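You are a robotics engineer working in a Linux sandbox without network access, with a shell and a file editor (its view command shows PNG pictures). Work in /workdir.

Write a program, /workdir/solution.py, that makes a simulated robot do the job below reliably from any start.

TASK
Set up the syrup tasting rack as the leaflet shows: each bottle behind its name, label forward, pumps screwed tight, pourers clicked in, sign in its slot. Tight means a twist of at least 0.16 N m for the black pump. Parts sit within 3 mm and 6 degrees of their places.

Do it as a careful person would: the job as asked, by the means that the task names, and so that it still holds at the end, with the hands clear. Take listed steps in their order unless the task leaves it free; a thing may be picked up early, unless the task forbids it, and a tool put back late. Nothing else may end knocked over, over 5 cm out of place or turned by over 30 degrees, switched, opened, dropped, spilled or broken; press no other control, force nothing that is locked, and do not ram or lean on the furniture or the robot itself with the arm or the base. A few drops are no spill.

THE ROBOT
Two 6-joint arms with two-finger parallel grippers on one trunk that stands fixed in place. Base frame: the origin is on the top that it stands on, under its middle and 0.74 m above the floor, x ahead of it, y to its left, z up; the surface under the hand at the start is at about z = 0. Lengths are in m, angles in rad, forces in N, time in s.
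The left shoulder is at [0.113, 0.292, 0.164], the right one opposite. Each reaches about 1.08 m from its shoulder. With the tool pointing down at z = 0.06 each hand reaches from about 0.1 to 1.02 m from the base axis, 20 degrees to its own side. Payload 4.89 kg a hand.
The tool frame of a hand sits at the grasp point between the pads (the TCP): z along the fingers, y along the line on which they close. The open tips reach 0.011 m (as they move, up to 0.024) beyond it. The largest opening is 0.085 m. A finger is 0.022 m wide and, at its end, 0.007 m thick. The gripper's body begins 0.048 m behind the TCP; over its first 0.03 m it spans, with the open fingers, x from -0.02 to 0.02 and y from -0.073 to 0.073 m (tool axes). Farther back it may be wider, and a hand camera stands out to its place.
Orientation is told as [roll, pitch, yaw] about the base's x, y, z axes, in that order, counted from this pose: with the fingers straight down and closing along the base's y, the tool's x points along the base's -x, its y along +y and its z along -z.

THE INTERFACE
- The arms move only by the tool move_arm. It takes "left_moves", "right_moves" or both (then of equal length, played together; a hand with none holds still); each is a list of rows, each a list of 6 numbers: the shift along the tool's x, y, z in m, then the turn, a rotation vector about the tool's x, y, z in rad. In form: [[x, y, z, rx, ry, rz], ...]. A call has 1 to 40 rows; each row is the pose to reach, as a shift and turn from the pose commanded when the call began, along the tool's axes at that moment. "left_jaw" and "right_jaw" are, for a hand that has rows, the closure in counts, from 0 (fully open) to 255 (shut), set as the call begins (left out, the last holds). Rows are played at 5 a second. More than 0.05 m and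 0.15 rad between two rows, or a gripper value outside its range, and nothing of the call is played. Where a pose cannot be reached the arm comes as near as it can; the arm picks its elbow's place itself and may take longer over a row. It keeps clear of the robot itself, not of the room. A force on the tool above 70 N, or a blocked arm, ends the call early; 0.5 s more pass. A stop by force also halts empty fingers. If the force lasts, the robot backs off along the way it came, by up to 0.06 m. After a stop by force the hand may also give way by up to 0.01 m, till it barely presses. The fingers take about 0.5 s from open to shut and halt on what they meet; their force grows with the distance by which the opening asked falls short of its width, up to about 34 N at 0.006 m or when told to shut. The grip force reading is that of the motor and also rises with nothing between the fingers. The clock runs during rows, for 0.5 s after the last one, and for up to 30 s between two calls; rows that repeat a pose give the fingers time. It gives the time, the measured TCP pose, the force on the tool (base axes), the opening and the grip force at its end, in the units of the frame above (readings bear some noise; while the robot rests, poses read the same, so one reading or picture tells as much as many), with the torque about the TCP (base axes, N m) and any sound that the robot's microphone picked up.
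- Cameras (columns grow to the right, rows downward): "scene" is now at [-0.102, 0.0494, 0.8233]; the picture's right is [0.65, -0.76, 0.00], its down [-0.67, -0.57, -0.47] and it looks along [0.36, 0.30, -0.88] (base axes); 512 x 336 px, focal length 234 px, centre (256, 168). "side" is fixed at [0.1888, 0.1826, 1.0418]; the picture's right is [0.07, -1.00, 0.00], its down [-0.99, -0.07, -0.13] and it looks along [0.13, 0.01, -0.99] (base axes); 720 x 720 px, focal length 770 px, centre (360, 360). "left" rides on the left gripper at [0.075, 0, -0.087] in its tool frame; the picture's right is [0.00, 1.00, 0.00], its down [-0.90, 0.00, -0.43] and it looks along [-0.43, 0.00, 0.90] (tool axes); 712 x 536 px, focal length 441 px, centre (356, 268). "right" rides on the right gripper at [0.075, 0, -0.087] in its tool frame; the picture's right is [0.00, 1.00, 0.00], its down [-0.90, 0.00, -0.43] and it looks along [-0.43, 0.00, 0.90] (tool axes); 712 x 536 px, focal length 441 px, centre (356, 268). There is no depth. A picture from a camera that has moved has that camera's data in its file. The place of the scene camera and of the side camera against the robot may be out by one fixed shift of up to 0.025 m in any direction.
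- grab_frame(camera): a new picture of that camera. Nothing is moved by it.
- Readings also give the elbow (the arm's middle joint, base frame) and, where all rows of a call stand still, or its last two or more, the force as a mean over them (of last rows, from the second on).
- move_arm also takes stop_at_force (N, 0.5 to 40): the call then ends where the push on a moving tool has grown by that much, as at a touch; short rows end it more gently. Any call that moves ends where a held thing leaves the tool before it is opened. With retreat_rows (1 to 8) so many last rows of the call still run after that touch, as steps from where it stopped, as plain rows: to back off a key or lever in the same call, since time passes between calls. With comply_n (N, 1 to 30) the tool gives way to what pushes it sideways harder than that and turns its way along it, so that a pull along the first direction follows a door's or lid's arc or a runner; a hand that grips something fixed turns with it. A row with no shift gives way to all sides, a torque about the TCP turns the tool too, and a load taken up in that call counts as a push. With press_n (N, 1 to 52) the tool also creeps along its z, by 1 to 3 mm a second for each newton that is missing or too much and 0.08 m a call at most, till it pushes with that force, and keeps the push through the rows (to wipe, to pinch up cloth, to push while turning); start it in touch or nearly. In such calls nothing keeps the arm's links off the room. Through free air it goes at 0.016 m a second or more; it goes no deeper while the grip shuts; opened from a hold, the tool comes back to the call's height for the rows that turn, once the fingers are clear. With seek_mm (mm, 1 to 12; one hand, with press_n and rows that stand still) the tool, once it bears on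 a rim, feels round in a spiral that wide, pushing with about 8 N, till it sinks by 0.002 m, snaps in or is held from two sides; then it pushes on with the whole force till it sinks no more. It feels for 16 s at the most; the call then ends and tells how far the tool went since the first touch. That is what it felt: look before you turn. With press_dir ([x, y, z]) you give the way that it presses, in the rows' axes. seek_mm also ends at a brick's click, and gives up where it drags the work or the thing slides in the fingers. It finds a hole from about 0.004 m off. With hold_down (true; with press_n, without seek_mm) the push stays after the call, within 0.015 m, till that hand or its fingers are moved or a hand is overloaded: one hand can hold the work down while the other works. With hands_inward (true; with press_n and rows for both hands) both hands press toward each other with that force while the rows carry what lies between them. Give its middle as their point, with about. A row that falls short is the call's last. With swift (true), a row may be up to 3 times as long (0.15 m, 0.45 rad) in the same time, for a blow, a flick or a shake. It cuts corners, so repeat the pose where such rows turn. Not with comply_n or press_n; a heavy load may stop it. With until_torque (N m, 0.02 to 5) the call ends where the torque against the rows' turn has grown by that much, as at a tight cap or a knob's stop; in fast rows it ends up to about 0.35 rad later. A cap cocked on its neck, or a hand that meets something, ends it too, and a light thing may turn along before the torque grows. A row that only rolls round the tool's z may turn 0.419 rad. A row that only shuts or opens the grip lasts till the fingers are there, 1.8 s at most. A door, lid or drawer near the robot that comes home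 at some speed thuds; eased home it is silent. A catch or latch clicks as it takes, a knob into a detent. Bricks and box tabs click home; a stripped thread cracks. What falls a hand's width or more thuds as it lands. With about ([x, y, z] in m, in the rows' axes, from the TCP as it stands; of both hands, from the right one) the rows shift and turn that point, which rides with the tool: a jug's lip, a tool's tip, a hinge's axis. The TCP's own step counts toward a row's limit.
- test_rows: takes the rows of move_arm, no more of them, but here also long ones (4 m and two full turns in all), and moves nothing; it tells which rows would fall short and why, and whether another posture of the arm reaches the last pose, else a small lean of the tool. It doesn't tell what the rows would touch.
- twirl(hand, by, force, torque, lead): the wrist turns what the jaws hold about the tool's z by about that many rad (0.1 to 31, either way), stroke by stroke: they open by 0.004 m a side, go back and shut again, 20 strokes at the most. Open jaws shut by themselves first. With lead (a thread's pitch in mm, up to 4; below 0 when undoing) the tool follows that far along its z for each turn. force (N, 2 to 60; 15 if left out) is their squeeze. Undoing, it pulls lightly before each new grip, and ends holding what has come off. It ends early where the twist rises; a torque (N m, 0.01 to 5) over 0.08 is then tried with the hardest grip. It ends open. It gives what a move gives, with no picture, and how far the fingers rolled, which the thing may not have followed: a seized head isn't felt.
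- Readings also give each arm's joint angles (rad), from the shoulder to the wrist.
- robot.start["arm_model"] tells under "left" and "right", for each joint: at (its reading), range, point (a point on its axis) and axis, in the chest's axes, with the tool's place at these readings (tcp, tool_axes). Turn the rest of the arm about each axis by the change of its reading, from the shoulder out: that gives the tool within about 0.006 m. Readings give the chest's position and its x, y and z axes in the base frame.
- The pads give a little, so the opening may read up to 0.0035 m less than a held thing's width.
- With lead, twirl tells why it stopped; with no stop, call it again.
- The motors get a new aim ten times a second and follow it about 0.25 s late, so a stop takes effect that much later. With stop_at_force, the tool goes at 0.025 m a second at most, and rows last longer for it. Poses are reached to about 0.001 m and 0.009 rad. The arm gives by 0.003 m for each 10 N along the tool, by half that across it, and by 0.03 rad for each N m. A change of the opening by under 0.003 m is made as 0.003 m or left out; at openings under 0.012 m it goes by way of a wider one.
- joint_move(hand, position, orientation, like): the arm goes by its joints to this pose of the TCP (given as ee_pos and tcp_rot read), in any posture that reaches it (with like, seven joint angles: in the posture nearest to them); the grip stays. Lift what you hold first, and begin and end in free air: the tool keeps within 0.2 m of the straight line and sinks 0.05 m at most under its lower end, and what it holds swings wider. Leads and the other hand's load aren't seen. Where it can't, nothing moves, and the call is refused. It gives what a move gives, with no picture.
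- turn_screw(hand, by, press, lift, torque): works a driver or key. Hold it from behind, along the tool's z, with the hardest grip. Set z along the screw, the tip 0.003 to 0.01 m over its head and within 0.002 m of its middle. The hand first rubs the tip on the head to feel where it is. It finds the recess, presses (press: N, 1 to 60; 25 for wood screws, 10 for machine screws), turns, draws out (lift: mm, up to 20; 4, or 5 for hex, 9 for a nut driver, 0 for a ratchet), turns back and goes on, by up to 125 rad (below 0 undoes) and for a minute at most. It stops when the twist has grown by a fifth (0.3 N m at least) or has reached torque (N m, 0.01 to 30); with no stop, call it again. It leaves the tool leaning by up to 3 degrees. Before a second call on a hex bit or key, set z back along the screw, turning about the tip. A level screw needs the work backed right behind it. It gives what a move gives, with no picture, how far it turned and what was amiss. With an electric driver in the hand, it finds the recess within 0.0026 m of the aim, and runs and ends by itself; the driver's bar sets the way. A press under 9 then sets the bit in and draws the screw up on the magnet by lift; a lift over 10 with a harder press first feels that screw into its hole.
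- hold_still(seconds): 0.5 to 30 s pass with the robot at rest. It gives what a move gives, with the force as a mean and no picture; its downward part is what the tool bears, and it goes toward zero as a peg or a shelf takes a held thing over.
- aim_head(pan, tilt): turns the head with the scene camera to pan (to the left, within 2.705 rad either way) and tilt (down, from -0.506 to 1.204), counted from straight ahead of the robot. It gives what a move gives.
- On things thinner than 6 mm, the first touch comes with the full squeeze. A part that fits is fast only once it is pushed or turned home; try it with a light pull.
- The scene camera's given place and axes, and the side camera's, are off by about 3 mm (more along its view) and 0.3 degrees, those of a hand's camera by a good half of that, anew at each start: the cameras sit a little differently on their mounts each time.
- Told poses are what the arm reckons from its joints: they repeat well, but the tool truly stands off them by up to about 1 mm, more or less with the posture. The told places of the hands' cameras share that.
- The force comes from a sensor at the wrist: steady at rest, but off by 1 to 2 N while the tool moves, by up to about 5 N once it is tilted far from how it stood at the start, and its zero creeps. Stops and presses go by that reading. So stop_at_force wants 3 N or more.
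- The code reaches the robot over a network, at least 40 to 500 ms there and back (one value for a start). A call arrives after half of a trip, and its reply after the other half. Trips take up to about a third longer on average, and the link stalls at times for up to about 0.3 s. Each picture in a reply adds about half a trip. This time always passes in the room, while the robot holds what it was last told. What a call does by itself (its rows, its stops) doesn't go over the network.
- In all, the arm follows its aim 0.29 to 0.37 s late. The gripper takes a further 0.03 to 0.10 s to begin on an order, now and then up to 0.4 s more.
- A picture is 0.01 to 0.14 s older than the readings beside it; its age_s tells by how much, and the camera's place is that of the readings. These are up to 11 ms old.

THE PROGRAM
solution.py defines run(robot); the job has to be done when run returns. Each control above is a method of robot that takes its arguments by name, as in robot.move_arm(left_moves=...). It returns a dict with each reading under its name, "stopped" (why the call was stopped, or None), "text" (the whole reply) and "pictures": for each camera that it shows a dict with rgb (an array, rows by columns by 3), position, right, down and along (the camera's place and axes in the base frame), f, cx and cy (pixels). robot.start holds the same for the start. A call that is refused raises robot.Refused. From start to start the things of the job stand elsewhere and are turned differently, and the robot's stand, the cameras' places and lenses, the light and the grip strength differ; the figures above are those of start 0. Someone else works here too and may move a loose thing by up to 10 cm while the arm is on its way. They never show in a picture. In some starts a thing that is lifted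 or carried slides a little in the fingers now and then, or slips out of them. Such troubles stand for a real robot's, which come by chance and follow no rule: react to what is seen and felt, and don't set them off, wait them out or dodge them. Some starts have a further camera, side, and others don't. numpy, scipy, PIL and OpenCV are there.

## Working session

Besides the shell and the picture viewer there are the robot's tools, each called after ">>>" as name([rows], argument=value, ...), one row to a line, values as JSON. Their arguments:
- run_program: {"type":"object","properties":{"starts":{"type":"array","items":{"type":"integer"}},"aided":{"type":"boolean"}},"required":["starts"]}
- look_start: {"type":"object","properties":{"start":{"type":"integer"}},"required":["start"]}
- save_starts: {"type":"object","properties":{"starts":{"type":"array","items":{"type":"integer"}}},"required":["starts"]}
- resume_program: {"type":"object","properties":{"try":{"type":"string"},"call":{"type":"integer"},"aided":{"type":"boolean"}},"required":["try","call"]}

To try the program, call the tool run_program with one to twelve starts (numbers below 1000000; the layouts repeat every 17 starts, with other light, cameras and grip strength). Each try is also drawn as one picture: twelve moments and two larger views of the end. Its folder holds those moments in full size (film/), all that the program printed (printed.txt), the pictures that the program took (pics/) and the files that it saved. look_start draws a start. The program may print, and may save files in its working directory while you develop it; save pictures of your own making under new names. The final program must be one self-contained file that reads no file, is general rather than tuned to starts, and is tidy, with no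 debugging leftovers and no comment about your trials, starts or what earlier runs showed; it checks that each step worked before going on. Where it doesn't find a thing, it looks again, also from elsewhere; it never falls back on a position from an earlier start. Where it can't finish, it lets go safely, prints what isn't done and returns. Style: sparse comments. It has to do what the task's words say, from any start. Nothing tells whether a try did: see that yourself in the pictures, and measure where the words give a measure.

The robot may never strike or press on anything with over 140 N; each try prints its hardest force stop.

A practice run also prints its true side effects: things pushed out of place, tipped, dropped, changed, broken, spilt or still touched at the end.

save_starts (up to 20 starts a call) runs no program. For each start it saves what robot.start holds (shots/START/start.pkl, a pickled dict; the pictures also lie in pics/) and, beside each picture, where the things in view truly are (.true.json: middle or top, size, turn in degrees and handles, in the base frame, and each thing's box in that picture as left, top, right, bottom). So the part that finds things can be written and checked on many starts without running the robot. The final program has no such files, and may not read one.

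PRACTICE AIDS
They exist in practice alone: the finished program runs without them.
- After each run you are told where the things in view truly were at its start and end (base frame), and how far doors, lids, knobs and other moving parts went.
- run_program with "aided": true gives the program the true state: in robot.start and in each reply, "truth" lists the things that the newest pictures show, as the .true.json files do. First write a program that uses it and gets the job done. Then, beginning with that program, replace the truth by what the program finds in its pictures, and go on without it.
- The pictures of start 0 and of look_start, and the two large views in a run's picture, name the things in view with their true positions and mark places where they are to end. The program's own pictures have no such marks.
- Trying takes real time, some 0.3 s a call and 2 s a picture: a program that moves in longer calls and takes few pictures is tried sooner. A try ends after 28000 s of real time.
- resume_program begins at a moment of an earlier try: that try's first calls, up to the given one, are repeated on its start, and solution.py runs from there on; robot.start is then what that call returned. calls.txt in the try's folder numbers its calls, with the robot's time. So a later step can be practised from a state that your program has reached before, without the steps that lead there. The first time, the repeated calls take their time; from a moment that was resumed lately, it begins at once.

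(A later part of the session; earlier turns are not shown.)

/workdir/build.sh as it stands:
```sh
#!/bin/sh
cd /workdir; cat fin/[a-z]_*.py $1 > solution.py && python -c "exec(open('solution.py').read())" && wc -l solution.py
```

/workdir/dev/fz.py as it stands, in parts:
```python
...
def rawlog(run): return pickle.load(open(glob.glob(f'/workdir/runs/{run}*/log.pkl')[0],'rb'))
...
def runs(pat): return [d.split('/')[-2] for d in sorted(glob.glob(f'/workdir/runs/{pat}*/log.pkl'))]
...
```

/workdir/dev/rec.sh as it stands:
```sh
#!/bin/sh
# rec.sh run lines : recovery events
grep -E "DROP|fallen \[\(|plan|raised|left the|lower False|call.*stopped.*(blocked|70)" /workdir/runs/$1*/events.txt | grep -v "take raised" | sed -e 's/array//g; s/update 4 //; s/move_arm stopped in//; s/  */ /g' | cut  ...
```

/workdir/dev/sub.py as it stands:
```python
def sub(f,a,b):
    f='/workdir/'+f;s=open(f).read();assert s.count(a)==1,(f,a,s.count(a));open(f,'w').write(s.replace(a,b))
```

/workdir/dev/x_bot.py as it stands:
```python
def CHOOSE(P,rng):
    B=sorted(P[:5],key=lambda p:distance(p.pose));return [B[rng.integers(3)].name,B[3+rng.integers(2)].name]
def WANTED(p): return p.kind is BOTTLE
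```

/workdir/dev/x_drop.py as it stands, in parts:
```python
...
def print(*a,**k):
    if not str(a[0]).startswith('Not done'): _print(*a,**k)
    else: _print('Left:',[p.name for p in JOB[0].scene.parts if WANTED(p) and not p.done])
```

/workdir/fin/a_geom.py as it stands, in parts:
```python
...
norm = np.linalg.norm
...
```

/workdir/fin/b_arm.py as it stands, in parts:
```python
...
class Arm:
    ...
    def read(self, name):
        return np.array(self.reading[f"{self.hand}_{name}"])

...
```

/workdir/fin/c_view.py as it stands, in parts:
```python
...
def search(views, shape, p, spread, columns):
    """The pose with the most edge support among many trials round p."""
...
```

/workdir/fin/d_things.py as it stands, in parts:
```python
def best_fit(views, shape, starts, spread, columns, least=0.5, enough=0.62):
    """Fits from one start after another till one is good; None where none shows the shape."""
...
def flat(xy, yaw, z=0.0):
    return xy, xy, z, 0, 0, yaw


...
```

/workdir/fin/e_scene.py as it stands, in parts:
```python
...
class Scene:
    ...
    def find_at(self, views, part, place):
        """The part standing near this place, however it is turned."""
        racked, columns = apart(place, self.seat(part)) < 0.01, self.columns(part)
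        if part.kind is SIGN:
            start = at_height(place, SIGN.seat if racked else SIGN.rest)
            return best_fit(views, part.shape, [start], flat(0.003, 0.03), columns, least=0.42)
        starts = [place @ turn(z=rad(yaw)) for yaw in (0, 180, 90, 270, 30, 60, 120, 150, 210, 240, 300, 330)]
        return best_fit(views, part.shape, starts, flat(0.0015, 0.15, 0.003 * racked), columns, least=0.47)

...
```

View /workdir/v/a.png

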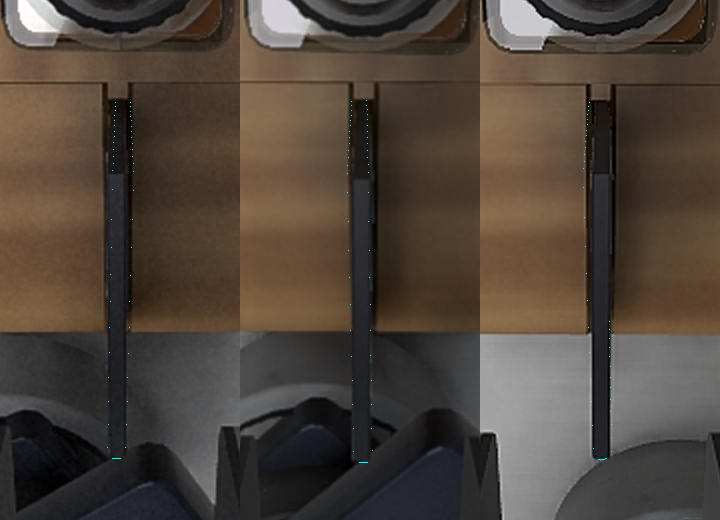

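```bash
cd /workdir && python - <<'E'
exec(open('dev/sub.py').read())
sub('fin/e_scene.py','''            return best_fit(views, part.shape, [start], flat(0.003, 0.03), columns, least=0.42)''','''            return best_fit(views, part.shape, [start], flat(0.003, 0.03), columns, 0.42 if len(views) > 1 else 0.3)''')
E
cat > dev/x_top.py <<'E'
def CHOOSE(P,rng): return [P[7].name if rng.random()<.5 else P[5].name, P[8+rng.integers(2)].name,'sign']
def WANTED(p): return p.name in DROP
E
./build.sh "dev/wrap.py dev/x_drop.py dev/x_bot.py"
```

```text
1448 solution.py
```

>>> run_program(starts=[155,156,157,158,159,160], aided=true)

```text
start 155: the program ran to its end; ended at 366 s after 251 calls; force stops 0; side effects: none; picture: runs/030_start155/film.png
truly, at the start (base frame, m): tasting rack middle [0.211, 0.207, 0.02], turned -136.0 degrees; rose sample bottle middle [0.413, 0.25, 0.056], turned -127.0 degrees; mint sample bottle middle [0.463, 0.146, 0.056], turned -122.0 degrees; mango sample bottle middle [0.377, 0.183, 0.056], turned -127.0 degrees; blueberry sample bottle middle [0.464, 0.372, 0.056], turned -88.0 degrees; caramel sample bottle middle [0.522, 0.08, 0.056], turned -141.0 degrees; tasting sign middle [0.169, 0.01, 0.061], turned -134.0 degrees; black pump middle [0.387, 0.045, 0.084], turned 32.0 degrees; black pump middle [0.329, 0.008, 0.084], turned 32.0 degrees; black pump middle [0.272, -0.028, 0.084], turned 32.0 degrees; steel pourer middle [0.277, 0.15, 0.045], turned -128.0 degrees; steel pourer middle [0.236, 0.098, 0.045], turned -128.0 degrees; leaflet middle [0.664, 0.015, 0.133], turned -135.0 degrees; pump stand middle [0.322, 0.02, 0.052], turned -58.0 degrees; pourer block middle [0.258, 0.124, 0.013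], turned -128.0 degrees; sign rest middle [0.169, 0.01, 0.013], turned -134.0 degrees
truly, at the end (base frame, m): tasting rack middle [0.211, 0.207, 0.02], turned -136.0 degrees; rose sample bottle middle [0.339, 0.333, 0.066], turned -136.0 degrees; mint sample bottle middle [0.288, 0.283, 0.066], turned -136.0 degrees; mango sample bottle middle [0.236, 0.233, 0.066], turned -136.0 degrees; blueberry sample bottle middle [0.184, 0.182, 0.066], turned -136.0 degrees; caramel sample bottle middle [0.133, 0.132, 0.066], turned -136.0 degrees; tasting sign middle [0.169, 0.01, 0.061], turned -134.0 degrees; black pump middle [0.387, 0.045, 0.084], turned 32.0 degrees; black pump middle [0.329, 0.008, 0.084], turned 32.0 degrees; black pump middle [0.272, -0.028, 0.084], turned 32.0 degrees; steel pourer middle [0.277, 0.15, 0.045], turned -128.0 degrees; steel pourer middle [0.236, 0.098, 0.045], turned -128.0 degrees; pourer block middle [0.258, 0.124, 0.013], turned -128.0 degrees; pump stand middle [0.322, 0.02, 0.052], turned -58.0 degrees; sign rest middle [0.169, 0.01, 0.013], turned -134.0 degrees; leaflet middle [0.664, 0.015, 0.133], turned -135.0 degrees
mint: injected
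rose: injected
rose: stopped in row 4 (right hand): the held thing left the tool; the commanded pose is now the measured one
Left: []
t 366.3 calls 251 pics 50 failed lowers 0

start 156: the program ran to its end; ended at 654 s after 346 calls; force stops 0; side effects: none; picture: runs/030_start156/film.png
truly, at the start (base frame, m): tasting rack middle [0.2, 0.259, 0.02], turned -132.0 degrees; rose sample bottle middle [0.42, 0.262, 0.056], turned -152.0 degrees; mint sample bottle middle [0.475, 0.137, 0.056], turned 107.0 degrees; mango sample bottle middle [0.347, 0.225, 0.056], turned -130.0 degrees; blueberry sample bottle middle [0.471, 0.347, 0.056], turned -141.0 degrees; caramel sample bottle middle [0.561, 0.268, 0.056], turned -138.0 degrees; tasting sign middle [0.171, 0.009, 0.061], turned -148.0 degrees; black pump middle [0.413, 0.061, 0.084], turned 42.0 degrees; black pump middle [0.362, 0.016, 0.084], turned 42.0 degrees; black pump middle [0.311, -0.029, 0.084], turned 42.0 degrees; steel pourer middle [0.28, 0.14, 0.045], turned -131.0 degrees; steel pourer middle [0.237, 0.091, 0.045], turned -131.0 degrees; leaflet middle [0.614, 0.005, 0.133], turned -143.0 degrees; pump stand middle [0.353, 0.027, 0.052], turned -48.0 degrees; pourer block middle [0.26, 0.115, 0.013], turned -131.0 degrees; sign rest middle [0.171, 0.009, 0.013], turned -148.0 degrees
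truly, at the end (base frame, m): tasting rack middle [0.2, 0.259, 0.02], turned -132.0 degrees; rose sample bottle middle [0.319, 0.394, 0.066], turned -132.0 degrees; mint sample bottle middle [0.272, 0.341, 0.066], turned -132.0 degrees; mango sample bottle middle [0.224, 0.287, 0.066], turned -132.0 degrees; blueberry sample bottle middle [0.176, 0.233, 0.066], turned -132.0 degrees; caramel sample bottle middle [0.128, 0.18, 0.066], turned -132.0 degrees; tasting sign middle [0.171, 0.009, 0.061], turned -148.0 degrees; black pump middle [0.413, 0.061, 0.084], turned 42.0 degrees; black pump middle [0.362, 0.016, 0.084], turned 42.0 degrees; black pump middle [0.311, -0.029, 0.084], turned 42.0 degrees; steel pourer middle [0.28, 0.14, 0.045], turned -131.0 degrees; steel pourer middle [0.237, 0.091, 0.045], turned -131.0 degrees; pourer block middle [0.26, 0.115, 0.013], turned -131.0 degrees; pump stand middle [0.353, 0.027, 0.052], turned -48.0 degrees; sign rest middle [0.171, 0.009, 0.013], turned -148.0 degrees; leaflet middle [0.614, 0.005, 0.133], turned -143.0 degrees
mango: injected
blueberry: injected
Left: []
t 653.5 calls 346 pics 71 failed lowers 0

start 157: the program ran to its end; ended at 954 s after 462 calls; force stops 0; side effects: none; picture: runs/030_start157/film.png
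truly, at the start (base frame, m): tasting rack middle [0.179, 0.306, 0.02], turned -141.0 degrees; rose sample bottle middle [0.395, 0.309, 0.056], turned -123.0 degrees; mint sample bottle middle [0.424, 0.195, 0.056], turned -131.0 degrees; mango sample bottle middle [0.348, 0.228, 0.056], turned -152.0 degrees; blueberry sample bottle middle [0.426, 0.394, 0.056], turned -107.0 degrees; caramel sample bottle middle [0.493, 0.142, 0.056], turned -151.0 degrees; tasting sign middle [0.113, 0.044, 0.061], turned -146.0 degrees; black pump middle [0.39, 0.04, 0.084], turned 15.0 degrees; black pump middle [0.324, 0.022, 0.084], turned 15.0 degrees; black pump middle [0.258, 0.005, 0.084], turned 15.0 degrees; steel pourer middle [0.234, 0.202, 0.045], turned -127.0 degrees; steel pourer middle [0.194, 0.149, 0.045], turned -127.0 degrees; pump stand middle [0.321, 0.036, 0.052], turned -75.0 degrees; leaflet middle [0.629, 0.053, 0.133], turned -136.0 degrees; pourer block middle [0.215, 0.175, 0.013], turned -127.0 degrees
truly, at the end (base frame, m): tasting rack middle [0.179, 0.306, 0.02], turned -141.0 degrees; rose sample bottle middle [0.319, 0.419, 0.066], turned -141.0 degrees; mint sample bottle middle [0.262, 0.373, 0.066], turned -140.0 degrees; mango sample bottle middle [0.206, 0.328, 0.066], turned -141.0 degrees; blueberry sample bottle middle [0.542, 0.509, 0.025], turned 15.0 degrees; caramel sample bottle middle [0.095, 0.238, 0.066], turned -141.0 degrees; tasting sign middle [0.113, 0.044, 0.061], turned -146.0 degrees; black pump middle [0.39, 0.04, 0.084], turned 15.0 degrees; black pump middle [0.324, 0.022, 0.084], turned 15.0 degrees; black pump middle [0.258, 0.005, 0.084], turned 15.0 degrees; steel pourer middle [0.234, 0.202, 0.045],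 turned -127.0 degrees; steel pourer middle [0.194, 0.149, 0.045], turned -127.0 degrees; pump stand middle [0.321, 0.036, 0.052], turned -75.0 degrees; pourer block middle [0.215, 0.175, 0.013], turned -127.0 degrees; leaflet middle [0.629, 0.053, 0.133], turned -136.0 degrees; sign rest middle [0.113, 0.044, 0.013], turned -146.0 degrees
caramel: injected
rose: stopped in row 4 (right hand): the held thing left the tool; the commanded pose is now the measured one
blueberry: injected
blueberry: the hand cannot get at it
blueberry: the hand cannot get at it
blueberry: the hand cannot get at it
blueberry: the hand cannot get at it
blueberry: the hand cannot get at it
blueberry: the hand cannot get at it
Left: ['blueberry']
t 953.5 calls 462 pics 116 failed lowers 0

start 158: the program ran to its end; ended at 335 s after 217 calls; force stops 0; side effects: none; picture: runs/030_start158/film.png
truly, at the start (base frame, m): tasting rack middle [0.194, 0.216, 0.02], turned -131.0 degrees; rose sample bottle middle [0.371, 0.194, 0.056], turned 142.0 degrees; mint sample bottle middle [0.412, 0.082, 0.056], turned -141.0 degrees; mango sample bottle middle [0.28, 0.152, 0.056], turned -145.0 degrees; blueberry sample bottle middle [0.436, 0.313, 0.056], turned -141.0 degrees; caramel sample bottle middle [0.468, 0.155, 0.056], turned -157.0 degrees; tasting sign middle [0.117, -0.061, 0.061], turned -126.0 degrees; black pump middle [0.34, 0.026, 0.084], turned 45.0 degrees; black pump middle [0.292, -0.022, 0.084], turned 45.0 degrees; black pump middle [0.244, -0.07, 0.084], turned 45.0 degrees; steel pourer middle [0.229, 0.078, 0.045], turned -135.0 degrees; steel pourer middle [0.182, 0.032, 0.045], turned -135.0 degrees; leaflet middle [0.561, -0.017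, 0.133], turned -136.0 degrees; pump stand middle [0.282, -0.012, 0.052], turned -45.0 degrees; pourer block middle [0.207, 0.054, 0.013], turned -135.0 degrees; sign rest middle [0.117, -0.061, 0.013], turned -126.0 degrees
truly, at the end (base frame, m): tasting rack middle [0.194, 0.216, 0.02], turned -131.0 degrees; rose sample bottle middle [0.311, 0.353, 0.066], turned -131.0 degrees; mint sample bottle middle [0.264, 0.298, 0.066], turned -131.0 degrees; mango sample bottle middle [0.218, 0.244, 0.066], turned -131.0 degrees; blueberry sample bottle middle [0.17, 0.19, 0.066], turned -131.0 degrees; caramel sample bottle middle [0.123, 0.135, 0.066], turned -131.0 degrees; tasting sign middle [0.117, -0.061, 0.061], turned -126.0 degrees; black pump middle [0.34, 0.026, 0.084], turned 45.0 degrees; black pump middle [0.292, -0.022, 0.084], turned 45.0 degrees; black pump middle [0.244, -0.07, 0.084], turned 45.0 degrees; steel pourer middle [0.229, 0.078, 0.045], turned -135.0 degrees; steel pourer middle [0.182, 0.032, 0.045], turned -135.0 degrees; pump stand middle [0.282, -0.012, 0.052], turned -45.0 degrees; pourer block middle [0.207, 0.054, 0.013], turned -135.0 degrees; leaflet middle [0.561, -0.017, 0.133], turned -136.0 degrees
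mint: injected
blueberry: injected
Left: []
t 334.8 calls 217 pics 42 failed lowers 0

start 159: the program ran to its end; ended at 711 s after 400 calls; force stops 0; side effects: none; picture: runs/030_start159/film.png
truly, at the start (base frame, m): tasting rack middle [0.192, 0.228, 0.02], turned -122.0 degrees; rose sample bottle middle [0.415, 0.255, 0.056], turned -126.0 degrees; mint sample bottle middle [0.446, 0.13, 0.056], turned -162.0 degrees; mango sample bottle middle [0.361, 0.188, 0.056], turned -138.0 degrees; blueberry sample bottle middle [0.509, 0.357, 0.056], turned -150.0 degrees; caramel sample bottle middle [0.517, 0.246, 0.056], turned -132.0 degrees; tasting sign middle [0.174, 0.001, 0.061], turned -135.0 degrees; black pump middle [0.382, -0.008, 0.084], turned 36.0 degrees; black pump middle [0.327, -0.048, 0.084], turned 36.0 degrees; black pump middle [0.271, -0.088, 0.084], turned 36.0 degrees; steel pourer middle [0.297, 0.128, 0.045], turned -129.0 degrees; steel pourer middle [0.256, 0.077, 0.045], turned -129.0 degrees; leaflet middle [0.621, -0.001, 0.133], turned -135.0 degrees; pump stand middle [0.318, -0.037, 0.052], turned -54.0 degrees; pourer block middle [0.278, 0.101, 0.013], turned -129.0 degrees; sign rest middle [0.174, 0.001, 0.013], turned -135.0 degrees
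truly, at the end (base frame, m): tasting rack middle [0.192, 0.228, 0.02], turned -122.0 degrees; rose sample bottle middle [0.288, 0.381, 0.066], turned -122.0 degrees; mint sample bottle middle [0.248, 0.32, 0.066], turned -122.0 degrees; mango sample bottle middle [0.21, 0.259, 0.066], turned -122.0 degrees; blueberry sample bottle middle [0.172, 0.198, 0.066], turned -122.0 degrees; caramel sample bottle middle [0.134, 0.137, 0.066], turned -122.0 degrees; tasting sign middle [0.174, 0.001, 0.061], turned -135.0 degrees; black pump middle [0.382, -0.008, 0.084], turned 36.0 degrees; black pump middle [0.327, -0.048, 0.084], turned 36.0 degrees; black pump middle [0.271, -0.088, 0.084], turned 36.0 degrees; steel pourer middle [0.297, 0.128, 0.045], turned -129.0 degrees; steel pourer middle [0.256, 0.077, 0.045], turned -129.0 degrees; pourer block middle [0.278, 0.101, 0.013], turned -129.0 degrees; pump stand middle [0.318, -0.037, 0.052], turned -54.0 degrees; sign rest middle [0.174, 0.001, 0.013], turned -135.0 degrees; leaflet middle [0.621, -0.001, 0.133], turned -135.0 degrees
mango: injected
blueberry: injected
Left: []
t 711.2 calls 400 pics 84 failed lowers 0

start 160: the program ran to its end; ended at 787 s after 437 calls; force stops 0; side effects: none; picture: runs/030_start160/film.png
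truly, at the start (base frame, m): tasting rack middle [0.197, 0.287, 0.02], turned -130.0 degrees; rose sample bottle middle [0.389, 0.277, 0.056], turned -137.0 degrees; mint sample bottle middle [0.452, 0.197, 0.056], turned -139.0 degrees; mango sample bottle middle [0.304, 0.242, 0.056], turned -126.0 degrees; blueberry sample bottle middle [0.444, 0.36, 0.056], turned -140.0 degrees; caramel sample bottle middle [0.513, 0.288, 0.056], turned -129.0 degrees; tasting sign middle [0.182, 0.002, 0.061], turned -149.0 degrees; black pump middle [0.371, 0.134, 0.084], turned 83.0 degrees; black pump middle [0.362, 0.066, 0.084], turned 83.0 degrees; black pump middle [0.354, -0.001, 0.084], turned 83.0 degrees; steel pourer middle [0.245, 0.188, 0.045], turned -139.0 degrees; steel pourer middle [0.196, 0.144, 0.045], turned -139.0 degrees; leaflet middle [0.621, 0.054, 0.133], turned -135.0 degrees; pump stand middle [0.348, 0.068, 0.052], turned -7.0 degrees; pourer block middle [0.222, 0.165, 0.013], turned -139.0 degrees; sign rest middle [0.182, 0.002, 0.013], turned -149.0 degrees
truly, at the end (base frame, m): tasting rack middle [0.197, 0.287, 0.02], turned -130.0 degrees; rose sample bottle middle [0.312, 0.425, 0.066], turned -130.0 degrees; mint sample bottle middle [0.266, 0.37, 0.066], turned -130.0 degrees; mango sample bottle middle [0.22, 0.316, 0.066], turned -130.0 degrees; blueberry sample bottle middle [0.173, 0.26, 0.066], turned -130.0 degrees; caramel sample bottle middle [0.126, 0.204, 0.066], turned -130.0 degrees; tasting sign middle [0.182, 0.002, 0.061], turned -149.0 degrees; black pump middle [0.371, 0.134, 0.084], turned 83.0 degrees; black pump middle [0.362, 0.066, 0.084], turned 83.0 degrees; black pump middle [0.354, -0.001, 0.084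], turned 83.0 degrees; steel pourer middle [0.245, 0.188, 0.045], turned -139.0 degrees; steel pourer middle [0.196, 0.144, 0.045], turned -139.0 degrees; pump stand middle [0.348, 0.068, 0.052], turned -7.0 degrees; pourer block middle [0.222, 0.165, 0.013], turned -139.0 degrees; sign rest middle [0.182, 0.002, 0.013], turned -149.0 degrees; leaflet middle [0.621, 0.054, 0.133], turned -135.0 degrees
rose: injected
blueberry: injected
blueberry: the hand cannot get at it
blueberry: the hand cannot get at it
Left: []
t 786.6 calls 437 pics 96 failed lowers 2
```

```bash
cd /workdir && dev/rec.sh 030_start157 14; echo; dev/rec.sh 030_start160 24; cat dev/t_why.py; cat > dev/t_mv.py <<'E'
exec(open('dev/fz.py').read())
import collections
D=collections.defaultdict(list)
for r in runs('0'):
    try: L=rawlog(r)
    except Exception as e: continue
    s=int(r.split('start')[1]);first={}
    for e in L[:7]:
        if e.get('tag')!='look_round': continue
        for t in e['truth']:
            if 'pump' in t['name'] and 'stand' not in t['name'] or t['name']=='steel pourer': continue
            first.setdefault(t['name'],np.array(t['centre']))
    for n,c in first.items(): D[s%17,n].append((r,c))
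n=0
for k,v in D.items():
    m=np.median([c for _,c in v],0);n+=len(v)
    for r,c in v:
        if norm(c-m)>.003: print(k,r,(c-m)*1000)
print(n)
E
python dev/t_mv.py | tail -30
```

```text
 103.0 DROP caramel [493. 142.2 193.6]
 197.1 call 117 row 4 (right hand): the held thing left the tool; the comma [] [395.2 308.5 158.4] [-0.4, 0.3, 0.6]
 259.1 DROP blueberry [426.1 394. 245.2]
 339.6 missing [] fallen [('blueberry', ([488.3, 494.2, 23.8]), ([1. , 0.3, 0. ]))] pic 43
 435.9 plan raised the hand cannot get at it
 495.5 missing [] fallen [('blueberry', ([487.7, 493.4, 27.1]), ([ 1. , 0.3, -0.1]))] pic 61
 495.5 plan raised the hand cannot get at it
 600.2 missing [] fallen [('blueberry', ([488.7, 498.4, 19.1]), ([1. , 0.2, 0. ]))] pic 74
 600.2 plan raised the hand cannot get at it
 699.8 missing [] fallen [('blueberry', ([488.7, 494.3, 22.1]), ([1. , 0.3, 0. ]))] pic 86
 699.8 plan raised the hand cannot get at it
 781.6 missing [] fallen [('blueberry', ([488.5, 492.5, 25. ]), ([ 1. , 0.3, -0. ]))] pic 96
 781.6 plan raised the hand cannot get at it
 886.3 missing [] fallen [('blueberry', ([489.2, 495.9, 19.5]), ([1. , 0.3, 0. ]))] pic 109

 99.7 call 64 row 8 (right hand): the force on the tool changed by as muc [] [265.6 370.9 130.8] [0.1, -0.3, -1.9]
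 122.7 DROP rose [389. 277. 235.9]
 187.5 lower False [-0.3 -0.3 23.7 -0.1 -0.2 -0.1]
 192.8 lower False [-0.5 -0.7 25. -0.1 0.2 0.1]
 241.1 DROP blueberry [396.9 343.3 289.1]
 313.7 missing [] fallen [('blueberry', ([406.9, 438.3, 21.5]), ([0.1, 1. , 0. ]))] pic 43
 370.8 plan raised the hand cannot get at it
 423.4 missing [] fallen [('blueberry', ([406.8, 438.2, 22.7]), ([0.1, 1. , 0. ]))] pic 57
 423.4 plan raised the hand cannot get at it
 518.0 missing [] fallen [('blueberry', ([404. , 438.1, 23. ]), ([0.1, 1. , 0. ]))] pic 70
 518.0 plan grip [ -11.6 0. 31.9 -142.8 0. 109.6] lean 16 16 goal [477.9 257.8 25.5] 88
 648.5 missing [] fallen [('blueberry', ([479.7, 258.9, 23.6]), ([-0.8, 0.6, 0. ]))] pic 84
 648.5 plan grip [ 0. 8.5 60.5 -35.2 -35.2 -84.9] lean 44 45 goal [451. 283. 0.] 0
exec(open('dev/fz.py').read())
from collections import Counter
def why(pl,p,grip,columns):
    tool=p@grip.tool
    way=[drawn_back(tool,m) for m in(0,.04,.11)]
    for n,near in zip(('at','4','hover'),way):
        if joints_for(near) is None: return 'reach '+n
        if not workable(near): return 'roll'
    hand=np.vstack([apply(n,hand_points(grip.opening)) for n in way]);wrist=np.vstack([arm_points(n) for n in way])
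    if gap(hand,columns)<-.003: return 'hand'
    if gap(wrist,columns)-.048<-.003: return 'wrist'
    if hand[:,2].min()<.0015: return 'table'
    if wrist[:,2].min()<.08: return 'wrist low'
    return 'ok'
def setup(run,i):
    L=rawlog(run);first=[e for e in L if e['tag']=='take'][0];sc=scene_of(L[i]);return sc,Planner(scene_of(first))
if __name__=='__main__' and len(sys.argv)>1:
  for a in sys.argv[1:]:
    run,i,name=a.split(':');sc,pl=setup(run,int(i));pl.scene=sc;part=part_of(sc,name)
    for bare in (0,1):
        if bare:
            for b in sc.parts[:5]:
                if b is not part: b.pose=sc.seat(b)
        cols=sc.columns(part);mid=part.pose@shift(z=part.kind.middle)
        grips=[g for g in part.kind.slanted if lean_of(part.pose@g.tool)<MOST_LEAN and apart(part.pose@g.tool,mid)<.055]
        try: t=time.time();g,goal=pl.plan(part);r='plan lean %d goal tilt %d'%(np.degrees(lean_of(part.pose@g.tool)),np.degrees(tilt_of(goal)))
        except Trouble as e: r=str(e)
        print(a,'racked' if bare else 'as is','r %.2f'%distance(mid),dict(Counter(why(pl,part.pose,g,cols) for g in grips)),r,'%.1fs'%(time.time()-t))
374
```

```bash
cd /workdir && for f in runs/0{2[0-9],3[0-9]}_*/events.txt; do grep -H -A3 "left the tool" $f | grep -E "left the tool|update" | sed -e 's/runs.//; s/.events.txt//; s/move_arm stopped in//; s/(right hand)//; s/the comma.*\] \[\]//; s/array//g; s/  */ /g' | cut -c1-190; done; ls -d runs/0{2[0-9],3[0-9]}_* | wc -l; python dev/t_why.py 030_start157:62:blueberry 030_start160:44:blueberry
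```

```text
023_start113:1045.5 call 578 row 17 : the held thing left the tool; the comm [] [175.7 204.9 145.7] [0.2, -0.2, 0.3]
023_start113-1087.1 update False 4 mount [-0.7 -0.1 -0.6 -0.2 -0. 0.1] ['caramel pump'] pic 95
023_start113:1169.2 call 642 row 6 : the held thing left the tool; the comma [] [173. 200.7 148.2] [0.4, -0.3, 0.9]
023_start113-1207.3 update True 4 mount [-0.7 -0.1 -0.6 -0.2 -0. 0.1] [] pic 110
023_start113:1355.5 call 746 row 12 : the held thing left the tool; the comm [] [177.4 205.2 147.4] [0.5, -0.7, -0.1]
023_start113:1383.1 call 760 row 4 : the held thing left the tool; the comma [] [161.4 0.8 151.9] [-0.4, -0.3, -0.2]
023_start113-1427.3 update False 4 mount [-0.7 -0.1 -0.6 -0.2 -0. 0.1] ['caramel pump'] pic 134
023_start114: 208.1 call 109 row 4 : the held thing left the tool; the comma [] [409.1 374.7 287.8] [0.4, 0.2, -0.8]
023_start114- 254.7 update False 4 mount [-0.1 -0.2 -4.1 -0.2 -0.3 0.1] ['blueberry'] pic 25
023_start115: 256.9 call 151 row 4 : the held thing left the tool; the comma ['heard: thud'] [447.8 122.8 289. ] [0.0, -0.8, -0.2]
023_start115- 295.9 update False 4 mount [-2.5 0.1 0.3 0. -0.1 0.3] ['blueberry'] pic 31
023_start119: 959.4 call 528 row 1 : the held thing left the tool; the comma [] [248.7 339.7 145.9] [-1.3, 0.4, 0.9]
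023_start119- 996.6 update True 4 mount [ 0.2 1.9 0.9 -0.1 0.1 -0.1] [] pic 66
023_start119:1169.1 call 645 row 9 : the held thing left the tool; the comma [] [248.3 336.7 149.4] [-0.7, 0.8, -0.2]
023_start119-1208.0 update True 4 mount [ 0.2 1.9 0.9 -0.1 0.1 -0.1] [] pic 89
025_start127: 164.4 call 108 row 4 : the held thing left the tool; the comma [] [451.3 168.8 158.4] [0.2, -0.6, -0.2]
026_start129: 99.3 call 58 row 4 : the held thing left the tool; the comma [] [457. 167.7 158. ] [0.2, -0.6, 0.1]
026_start129: 100.8 take raised stopped in row 4 : the held thing left the tool; the commanded pose is now the measured one
026_start129- 138.8 update 4 missing [] fallen [] pic 17
027_start139: 86.6 call 39 row 4 : the held thing left the tool; the comma [] [475. 137.3 158. ] [0.0, 0.0, -0.2]
027_start139: 88.6 take raised stopped in row 4 : the held thing left the tool; the commanded pose is now the measured one
027_start139- 140.7 update 4 missing ['mint'] fallen [] pic 14
028_start147: 263.2 call 135 row 2 : the held thing left the tool; the comma [] [506.8 237.2 223.1] [0.7, -0.3, -0.7]
028_start147- 307.2 update 4 missing ['caramel'] fallen [] pic 32
029_start151: 92.7 call 57 row 4 : the held thing left the tool; the comma [] [358.4 212.2 157.6] [0.3, 0.2, -0.3]
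029_start151: 94.2 take raised stopped in row 4 : the held thing left the tool; the commanded pose is now the measured one
029_start151- 129.1 update 4 missing [] fallen [] pic 17
030_start155: 291.9 call 200 row 4 : the held thing left the tool; the comma [] [395. 230.4 158.6] [-0.1, 0.2, -0.2]
030_start155: 293.3 take raised stopped in row 4 : the held thing left the tool; the commanded pose is now the measured one
030_start155- 327.4 update 4 missing [] fallen [] pic 45
030_start157: 197.1 call 117 row 4 : the held thing left the tool; the comma [] [395.2 308.5 158.4] [-0.4, 0.3, 0.6]
030_start157: 198.6 take raised stopped in row 4 : the held thing left the tool; the commanded pose is now the measured one
030_start157- 236.8 update 4 missing [] fallen [] pic 29
55
030_start157:62:blueberry as is r 1.03 {'reach at': 28, 'table': 4} the hand cannot get at it 1.0s
030_start157:62:blueberry racked r 1.03 {'reach at': 28, 'table': 4} the hand cannot get at it 1.0s
030_start160:44:blueberry as is r 0.96 {'reach at': 24, 'hand': 4, 'ok': 4, 'reach hover': 2} plan lean 17 goal tilt 87 0.7s
030_start160:44:blueberry racked r 0.96 {'reach at': 24, 'hand': 8, 'reach hover': 2} the hand cannot get at it 1.4s
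```

```bash
cd /workdir && ./build.sh "dev/wrap.py dev/x_drop.py dev/x_top.py"
```

```text
1447 solution.py
```

>>> run_program(starts=[161,162,163,164], aided=true)

```text
start 161: the program ran to its end; ended at 1636 s after 835 calls; force stops 0; side effects: none; picture: runs/031_start161/film.png
truly, at the start (base frame, m): tasting rack middle [0.18, 0.242, 0.02], turned -133.0 degrees; rose sample bottle middle [0.397, 0.294, 0.056], turned -136.0 degrees; mint sample bottle middle [0.451, 0.168, 0.056], turned -134.0 degrees; mango sample bottle middle [0.364, 0.224, 0.056], turned -127.0 degrees; blueberry sample bottle middle [0.463, 0.418, 0.056], turned -152.0 degrees; caramel sample bottle middle [0.483, 0.271, 0.056], turned 92.0 degrees; tasting sign middle [0.135, 0.022, 0.061], turned -111.0 degrees; black pump middle [0.4, 0.094, 0.084], turned 45.0 degrees; black pump middle [0.351, 0.046, 0.084], turned 45.0 degrees; black pump middle [0.303, -0.002, 0.084], turned 45.0 degrees; steel pourer middle [0.253, 0.19, 0.045], turned -126.0 degrees; steel pourer middle [0.214, 0.137, 0.045], turned -126.0 degrees; pump stand middle [0.341, 0.056, 0.052], turned -45.0 degrees; leaflet middle [0.621, 0.1, 0.133], turned -133.0 degrees; pourer block middle [0.235, 0.162, 0.013], turned -126.0 degrees; sign rest middle [0.135, 0.022, 0.013], turned -111.0 degrees
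truly, at the end (base frame, m): tasting rack middle [0.18, 0.242, 0.02], turned -133.0 degrees; rose sample bottle middle [0.304, 0.373, 0.066], turned -134.0 degrees; mint sample bottle middle [0.254, 0.321, 0.066], turned -133.0 degrees; mango sample bottle middle [0.205, 0.268, 0.066], turned -133.0 degrees; blueberry sample bottle middle [0.155, 0.215, 0.066], turned -133.0 degrees; caramel sample bottle middle [0.106, 0.163, 0.066], turned -134.0 degrees; tasting sign middle [0.147, 0.051, 0.061], turned -110.0 degrees; black pump middle [0.096, 0.173, 0.086], turned -136.0 degrees; black pump middle [0.351, 0.046, 0.084], turned 45.0 degrees; black pump middle [0.303, -0.002, 0.084], turned 45.0 degrees; steel pourer middle [0.253, 0.19, 0.045], turned -127.0 degrees; steel pourer middle [0.253, 0.322, 0.142], turned -132.0 degrees; pump stand middle [0.341, 0.056, 0.052], turned -45.0 degrees; pourer block middle [0.235, 0.162, 0.013], turned -127.0 degrees; leaflet middle [0.621, 0.1, 0.133], turned -133.0 degrees; sign rest middle [0.137, 0.022, 0.013], turned -111.0 degrees
blueberry: stopped in row 4 (right hand): the held thing left the tool; the commanded pose is now the measured one
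caramel pump: injected
mint pourer: injected
sign: injected
sign: the hand cannot get at it
sign: the hand cannot get at it
sign: the hand cannot get at it
sign: the hand cannot get at it
sign: the hand cannot get at it
sign: the hand cannot get at it
Left: ['sign']
t 1635.5 calls 835 pics 180 failed lowers 1

start 162: the program ran to its end; ended at 1569 s after 735 calls; force stops 0; side effects: none; picture: runs/031_start162/film.png
truly, at the start (base frame, m): tasting rack middle [0.218, 0.285, 0.02], turned -148.0 degrees; rose sample bottle middle [0.432, 0.271, 0.056], turned -135.0 degrees; mint sample bottle middle [0.423, 0.101, 0.056], turned 165.0 degrees; mango sample bottle middle [0.358, 0.188, 0.056], turned -135.0 degrees; blueberry sample bottle middle [0.48, 0.336, 0.056], turned -124.0 degrees; caramel sample bottle middle [0.515, 0.162, 0.056], turned -126.0 degrees; tasting sign middle [0.19, 0.043, 0.061], turned -129.0 degrees; black pump middle [0.293, 0.008, 0.084], turned 54.0 degrees; black pump middle [0.254, -0.048, 0.084], turned 54.0 degrees; black pump middle [0.214, -0.103, 0.084], turned 54.0 degrees; steel pourer middle [0.297, 0.152, 0.045], turned -134.0 degrees; steel pourer middle [0.251, 0.105, 0.045], turned -134.0 degrees; leaflet middle [0.605, -0.001, 0.133], turned -125.0 degrees; pourer block middle [0.275, 0.127, 0.013], turned -134.0 degrees; pump stand middle [0.242, -0.039, 0.052], turned -36.0 degrees; sign rest middle [0.19, 0.043, 0.013], turned -129.0 degrees
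truly, at the end (base frame, m): tasting rack middle [0.218, 0.285, 0.02], turned -148.0 degrees; rose sample bottle middle [0.37, 0.381, 0.066], turned -148.0 degrees; mint sample bottle middle [0.31, 0.343, 0.066], turned -148.0 degrees; mango sample bottle middle [0.249, 0.305, 0.066], turned -148.0 degrees; blueberry sample bottle middle [0.188, 0.266, 0.066], turned -148.0 degrees; caramel sample bottle middle [0.127, 0.227, 0.066], turned -148.0 degrees; tasting sign middle [0.064, 0.188, 0.065], turned -148.0 degrees; black pump middle [0.376, 0.268, 0.023], turned -127.0 degrees; black pump middle [0.281, -0.06, 0.143], turned 33.0 degrees; black pump middle [0.226, -0.099, 0.084], turned 71.0 degrees; steel pourer middle [0.298, 0.152, 0.045], turned -134.0 degrees; steel pourer middle [0.309, 0.345, 0.142], turned -150.0 degrees; pourer block middle [0.276, 0.128, 0.013], turned -134.0 degrees; sign rest middle [0.192, 0.054, 0.013], turned -128.0 degrees; pump stand middle [0.269, -0.055, 0.052], turned -54.0 degrees; leaflet middle [0.605, -0.001, 0.133], turned -125.0 degrees
caramel pump: injected
caramel pump: the hand met something
caramel pump: the hand met something
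caramel pump: it is not seen in the fingers
caramel pump: it is not to be seen
caramel pump: it is not to be seen
mint pourer: the hand met something
mint pourer: injected
sign: injected
Left: ['caramel pump']
t 1568.6 calls 735 pics 171 failed lowers 7

start 163: the program ran to its end; ended at 1063 s after 524 calls; force stops 0; side effects: none; picture: runs/031_start163/film.png
truly, at the start (base frame, m): tasting rack middle [0.22, 0.274, 0.02], turned -145.0 degrees; rose sample bottle middle [0.397, 0.267, 0.056], turned -129.0 degrees; mint sample bottle middle [0.457, 0.168, 0.056], turned 69.0 degrees; mango sample bottle middle [0.347, 0.215, 0.056], turned -130.0 degrees; blueberry sample bottle middle [0.473, 0.329, 0.056], turned -145.0 degrees; caramel sample bottle middle [0.557, 0.198, 0.056], turned -141.0 degrees; tasting sign middle [0.147, -0.014, 0.061], turned -138.0 degrees; black pump middle [0.39, 0.096, 0.084], turned 68.0 degrees; black pump middle [0.364, 0.033, 0.084], turned 68.0 degrees; black pump middle [0.339, -0.03, 0.084], turned 68.0 degrees; steel pourer middle [0.3, 0.143, 0.045], turned -135.0 degrees; steel pourer middle [0.253, 0.096, 0.045], turned -135.0 degrees; leaflet middle [0.588, -0.062, 0.133], turned -133.0 degrees; pump stand middle [0.351, 0.038, 0.052], turned -22.0 degrees; pourer block middle [0.277, 0.118, 0.013], turned -135.0 degrees; sign rest middle [0.147, -0.014, 0.013], turned -138.0 degrees
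truly, at the end (base frame, m): tasting rack middle [0.22, 0.274, 0.02], turned -145.0 degrees; rose sample bottle middle [0.368, 0.376, 0.066], turned -146.0 degrees; mint sample bottle middle [0.309, 0.336, 0.066], turned -145.0 degrees; mango sample bottle middle [0.25, 0.295, 0.066], turned -145.0 degrees; blueberry sample bottle middle [0.19, 0.253, 0.066], turned -143.0 degrees; caramel sample bottle middle [0.132, 0.213, 0.066], turned -145.0 degrees; tasting sign middle [0.07, 0.17, 0.065], turned -145.0 degrees; black pump middle [0.39, 0.096, 0.084], turned 68.0 degrees; black pump middle [0.36, 0.388, 0.086], turned -146.0 degrees; black pump middle [0.409, 0.088, 0.03], turned -180.0 degrees; steel pourer middle [0.19, 0.255, 0.142], turned -144.0 degrees; steel pourer middle [0.253, 0.096, 0.045], turned -135.0 degrees; pourer block middle [0.277, 0.119, 0.013], turned -134.0 degrees; pump stand middle [0.351, 0.038, 0.052], turned -22.0 degrees; sign rest middle [0.144, -0.01, 0.013], turned -137.0 degrees; leaflet middle [0.588, -0.062, 0.133], turned -133.0 degrees
rose pump: injected
blueberry pourer: injected
blueberry pourer: it is not in its place
sign: injected
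Left: []
t 1062.9 calls 524 pics 99 failed lowers 0

start 164: the program ran to its end; ended at 1441 s after 719 calls; force stops 0; side effects: none; picture: runs/031_start164/film.png
truly, at the start (base frame, m): tasting rack middle [0.2, 0.231, 0.02], turned -139.0 degrees; rose sample bottle middle [0.426, 0.267, 0.056], turned -120.0 degrees; mint sample bottle middle [0.467, 0.165, 0.056], turned 177.0 degrees; mango sample bottle middle [0.367, 0.205, 0.056], turned -143.0 degrees; blueberry sample bottle middle [0.449, 0.442, 0.056], turned -112.0 degrees; caramel sample bottle middle [0.507, 0.237, 0.056], turned -125.0 degrees; tasting sign middle [0.161, 0.001, 0.061], turned -135.0 degrees; black pump middle [0.326, 0.007, 0.084], turned 42.0 degrees; black pump middle [0.275, -0.038, 0.084], turned 42.0 degrees; black pump middle [0.225, -0.083, 0.084], turned 42.0 degrees; steel pourer middle [0.289, 0.155, 0.045], turned -137.0 degrees; steel pourer middle [0.24, 0.11, 0.045], turned -137.0 degrees; leaflet middle [0.572, 0.016, 0.133], turned -139.0 degrees; pump stand middle [0.266, -0.027, 0.052], turned -48.0 degrees; pourer block middle [0.266, 0.132, 0.013], turned -137.0 degrees; sign rest middle [0.161, 0.001, 0.013], turned -135.0 degrees
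truly, at the end (base frame, m): tasting rack middle [0.2, 0.231, 0.02], turned -140.0 degrees; rose sample bottle middle [0.337, 0.347, 0.066], turned -140.0 degrees; mint sample bottle middle [0.282, 0.301, 0.066], turned -139.0 degrees; mango sample bottle middle [0.228, 0.255, 0.066], turned -139.0 degrees; blueberry sample bottle middle [0.172, 0.207, 0.066], turned -139.0 degrees; caramel sample bottle middle [0.118, 0.161, 0.066], turned -140.0 degrees; tasting sign middle [0.061, 0.113, 0.065], turned -139.0 degrees; black pump middle [0.328, 0.006, 0.084], turned 43.0 degrees; black pump middle [0.328, 0.358, 0.086], turned -140.0 degrees; black pump middle [0.371, -0.348, 0.013], turned -158.0 degrees; steel pourer middle [0.171, 0.208, 0.143], turned -139.0 degrees; steel pourer middle [0.239, 0.104, 0.045], turned -135.0 degrees; pourer block middle [0.264, 0.127, 0.013], turned -135.0 degrees; pump stand middle [0.266, -0.027, 0.052], turned -48.0 degrees; leaflet middle [0.572, 0.016, 0.133], turned -139.0 degrees; sign rest middle [0.161, 0.001, 0.013], turned -134.0 degrees
rose pump: injected
blueberry pourer: injected
blueberry pourer: it cannot be set down
sign: injected
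Left: []
t 1440.7 calls 719 pics 134 failed lowers 14
```

```bash
cd /workdir && for r in 023_start114 023_start115 025_start127 026_start129 027_start139 028_start147 029_start151 030_start155 030_start157 031_start161; do echo -n "$r lift# "; sed '/left the tool/q' runs/$r/events.txt | grep -c " == "; done; for s in 161 162 163 164; do echo == $s; sed -n '/DROP/,$p' runs/031_start$s/events.txt | grep -E "DROP|fallen \[\(|plan|raised|left the|lower False|hold" | grep -v "take raised" | sed -e 's/array//g; s/update 4 //; s/move_arm stopped in//; s/  */ /g' | cut -c1-150 | head -24; done
```

```text
023_start114 lift# 4
023_start115 lift# 5
025_start127 lift# 0
026_start129 lift# 2
027_start139 lift# 1
028_start147 lift# 4
029_start151 lift# 2
030_start155 lift# 7
030_start157 lift# 4
031_start161 lift# 6
== 161
 683.2 DROP caramel pump [389.5 104.1 262.7]
 764.1 hold [-0.5 0.2 -6.4 -0. 3.1 0.2] [-0.3 -1.2 1.6 -0.3 4. ] pic 80
 770.7 lower False [ -0.1 -0.8 -12.7 -0.3 0.1 0.1]
 774.5 hold [ 1.2 0.1 -15.7 0.1 5.5 -1.4] [ 0.4 -1.1 -8.7 1.1 6. ] pic 81
 930.5 DROP mint pourer [215.4 135.5 108.9]
 997.6 hold [0.1 0.2 0.1 0. 0.4 0. ] [-0.4 -0.5 0.7 -1.2 0. ] pic 94
1035.7 DROP sign [132. 13.3 188.1]
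1112.8 missing [] fallen [('sign', ([122.9, 166.2, 12.8]), ([-0.7, -0.7, -0. ]))] pic 111
1112.8 plan raised the hand cannot get at it
1204.0 missing [] fallen [('sign', ([577.2, 137.5, 38.2]), ([-0.7, -0.7, 0. ]))] pic 123
1204.0 plan raised the hand cannot get at it
1302.3 missing [] fallen [('sign', ([641.3, 177.2, 51.2]), ([-0.7, -0.7, -0.1]))] pic 135
1302.3 plan raised the hand cannot get at it
1394.0 missing [] fallen [('sign', ([662.4, 196.9, 55.3]), ([-0.7, -0.7, -0.1]))] pic 148
1394.0 plan raised the hand cannot get at it
1489.5 missing [] fallen [('sign', ([572.9, 114.4, 36.1]), ([0.7, 0.7, 0.1]))] pic 161
1489.5 plan raised the hand cannot get at it
1575.9 missing [] fallen [('sign', ([640.8, 177.6, 48. ]), ([-0.7, -0.7, -0.1]))] pic 173
1575.9 plan raised the hand cannot get at it
== 162
 252.4 DROP caramel pump [266.5 38. 274.9]
 344.5 missing [] fallen [('caramel pump', ([240.8, 61.1, 37.4]), ([-0.6, 0.8, 0.1]))] pic 40
 344.5 plan grip [ 4.8 10.3 19.3 -44.8 -28.5 -108.1] lean 39 45 goal [127.6 227.7 114.2] 0
 453.2 missing [] fallen [('caramel pump', ([239.7, 61.6, 37. ]), ([-0.6, 0.8, 0.1]))] pic 52
 453.2 plan grip [ 4.8 -10.3 19.3 44.8 -28.5 108.1] lean 39 45 goal [127.6 227.7 114.2] 0
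 566.7 missing [] fallen [('caramel pump', ([237.3, 51.8, 26.8]), ([-0.5, 0.9, 0.2]))] pic 66
 566.7 plan grip [ 6.8 -14.5 8. 50.5 79.3 -50.5] lean 9 9 goal [380.2 238.2 16.6] 80
 617.4 hold [-4.1 -0.2 -1. -0.1 -2.9 1.7] [ 4.6 7.6 -26. -16.9 78. ] pic 68
 720.6 missing [] fallen [('mango pump', ([386.4, 245.9, 16.2]), ([ 0.8, -0.6, 0. ])), ('caramel pump', ([271.3, -63.5, 113.5]), ([ 0.1, -0.5, 0.8]))]
 720.6 plan grip [ 6.6 -4.6 21.9 9.2 29.1 -34.2] lean 36 30 goal [127.5 227.7 114.2] 0
 766.5 check_hold raised it is not seen in the fingers
 776.4 lower False [16.5 12.9 30. 0.2 -0.5 0.1]
 781.2 lower False [16.6 13.8 32.4 -0.3 0. -0.1]
 786.1 lower False [14.6 12.9 30.2 0.2 -0.1 0.2]
 791.2 lower False [14.7 11.9 27.7 0.2 0.3 -0. ]
 796.0 lower False [15.3 14.2 31.1 -0. -0.7 -0.3]
 800.8 lower False [16.9 13.5 33.6 -0. 0.3 0.2]
 805.9 lower False [14.8 12. 27.8 -0.2 -0.1 -0.2]
 883.4 missing ['caramel pump'] fallen [('mango pump', ([386.3, 245.8, 16.8]), ([ 0.8, -0.6, 0. ]))] pic 94
 991.6 missing ['caramel pump'] fallen [('mango pump', ([386.2, 245.9, 15.9]), ([ 0.8, -0.6, 0. ]))] pic 107
1098.9 missing [] fallen [('mango pump', ([386.2, 245.7, 16.5]), ([ 0.8, -0.6, 0. ]))] pic 120
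1209.9 missing [] fallen [('mango pump', ([386.2, 245.8, 16.8]), ([ 0.8, -0.6, 0. ]))] pic 133
1251.5 DROP mint pourer [253. 104.2 145.1]
1333.6 missing [] fallen [('mango pump', ([386.1, 245.8, 16.3]), ([ 0.8, -0.6, 0. ]))] pic 148
== 163
 274.2 DROP rose pump [325.3 -25. 268.4]
 371.6 missing [] fallen [('caramel pump', ([413.7, 68.2, 16.7]), ([ 0., -1., 0.]))] pic 40
 424.4 hold [-0.6 0.1 -0.3 -0. -0.7 -0.8] [ 0.7 1.7 0.8 -0.5 2. ] pic 43
 586.4 DROP blueberry pourer [300. 141.4 195.3]
 676.2 missing [] fallen [('caramel pump', ([413.4, 68.5, 17.4]), ([ 0. , -1. , 0.1]))] pic 60
 723.5 hold [ 1. 0.5 -0.5 0.1 -0.1 -2.7] [0. 0.5 0.1 2.2 1. ] pic 63
 817.6 missing [] fallen [('caramel pump', ([413.8, 68.3, 16.9]), ([ 0., -1., -0.]))] pic 76
 901.0 DROP sign [147.2 -13.5 297.3]
 990.8 missing [] fallen [('caramel pump', ([413.7, 68.4, 17.3]), ([ 0., -1., 0.]))] pic 94
1044.1 hold [-0.5 0.2 0.3 0. -0.2 0. ] [-0.2 0.1 0.3 -0.6 0. ] pic 97
== 164
 342.9 DROP rose pump [215.4 -73.9 233.5]
 492.3 hold [ 0.7 0.3 -0.8 0. -0.7 -0.9] [ 0.7 0.8 0.8 -0.3 0. ] pic 51
 647.7 DROP blueberry pourer [288.7 154.3 190.8]
 727.4 missing ['caramel pump'] fallen [('blueberry pourer', ([261.8, 131.9, 41.1]), ([-0.3, -0.9, 0. ]))] pic 67
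 727.4 plan grip [ 0. 12.7 18.2 -35.2 -35.2 -84.9] lean 42 45 goal [172.5 206.8 123. ] 0
 778.6 hold [ -1.2 0.9 -0.7 0. -0.5 -14.4] [ 3.8 16.7 21.6 -5.1 89. ] pic 69
 793.3 lower False [ 0.1 -0.1 15.6 0.2 -0.2 -0. ]
 795.9 lower False [ 0. -0.2 15.9 0. 0.2 -0.1]
 798.5 lower False [ 0. 0.4 15.4 -0.1 -0.2 0.3]
 801.0 lower False [-0.7 0.1 16.3 -0.2 0.3 -0.2]
 803.5 lower False [ 0.7 -0.3 14.9 0.4 -0.1 0.3]
 806.0 lower False [ 0. 0.7 15.2 -0.2 -0.2 -0.3]
 808.6 lower False [-0.8 -0.3 14.8 -0.3 0.2 0.3]
 824.3 lower False [ 0.4 31.5 4.3 -1.5 3.7 0.5]
 826.8 lower False [ 0.7 24.2 4.9 -1.1 3.2 0.6]
 829.1 lower False [ 3.3 24. 3.5 -1.2 3.2 0.6]
 831.3 lower False [ 3.6 23.9 6.2 -1.2 3.2 0.6]
 833.6 lower False [ 3.7 22.9 2.8 -1.1 3.2 0.6]
 835.9 lower False [ 1.9 20.4 5.2 -1.2 3.2 0.8]
 838.0 lower False [ 6.9 21.4 3.7 -0.7 2.7 0.5]
 919.4 missing ['caramel pump'] fallen [('blueberry pourer', ([273.6, 119.7, 37.8]), ([-0.5, -0.9, -0. ]))] pic 82
 919.4 plan grip [ -7.6 -16.3 5.5 87.3 55.6 -87.3] lean 0 0 goal [412.6 135.9 14.1] 90
 964.9 hold [-2.9 0.9 0.1 -0. -0.8 -4.1] [ 0.9 18.7 17.2 -115.6 90. ] pic 84
1061.8 missing [] fallen [('caramel pump', ([424.7, 135.6, -14.6]), ([-0.1, 0.1, 1. ])), ('blueberry pourer', ([422. , 137. , 14.4]), ([ 0.1, 1. , -0.
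```

```bash
cd /workdir && cat > dev/t_sl.py <<'E'
import re,glob,numpy as np
for f in sorted(glob.glob('runs/0[23]*/events.txt')):
    if int(f[5:8])<25: continue
    cur=None;out=[];n=0;new=False
    for l in open(f):
        m=re.search(r'== (.*) call',l)
        if m: cur=m.group(1);n+=1;new=True
        if 'left the tool' in l and ' call ' in l: out.append(f'{n}:{cur} OUT')
        m=re.search(r' hold \[([^\]]*)\]',l)
        if m and new:
            v=np.array(m.group(1).split(),float);new=False
            if abs(v[:3]).max()>3.3 or abs(v[3:]).max()>3: out.append(f'{n}:{cur} {v.round().astype(int).tolist()}'.replace(', ',' '))
    if out: print(f[5:17],n,'; '.join(out))
E
python dev/t_sl.py
```

```text
025_start127 0 0:None OUT
026_start114 22 4:blueberry [0 0 4 0 0 0]
026_start115 12 4:caramel [-1 0 7 0 1 0]
026_start129 12 2:mint OUT; 8:mango pump [-2 0 -4 0 3 1]; 10:mint pourer [1 0 -1 0 0 -9]; 11:blueberry pourer [-1 0 1 0 0 -8]
026_start130 12 4:caramel [-1 1 6 0 0 0]; 7:rose pump [-1 0 -7 0 3 0]; 11:blueberry pourer [0 0 0 0 0 -9]
026_start132 12 4:caramel [-1 0 8 0 1 0]
027_start139 7 1:mint OUT
028_start146 7 1:mango [0 0 4 0 1 0]
028_start147 10 4:caramel OUT
028_start148 18 6:caramel [-1 0 4 0 0 0]
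029_start149 12 10:mint pourer [1 1 -1 0 0 -9]
029_start151 12 2:mango OUT; 7:rose pump [1 0 -7 0 0 0]; 10:mint pourer [0 0 1 0 0 -10]
029_start154 11 4:caramel [-1 -1 4 0 0 0]
029_start165 12 3:rose [-1 0 4 0 0 0]
030_start155 8 6:mint [-1 0 4 0 0 0]; 7:rose OUT
030_start157 13 1:mango [0 0 7 0 0 0]; 4:rose OUT
031_start161 20 6:blueberry OUT; 11:caramel pump [0 0 -6 0 3 0]
031_start162 17 1:mint [-1 0 8 0 0 0]; 9:caramel pump [-4 0 -1 0 -3 2]
031_start164 15 1:mango [1 0 6 0 0 0]; 10:blueberry pourer [-1 1 -1 0 0 -14]; 11:blueberry pourer [-3 1 0 0 -1 -4]
```

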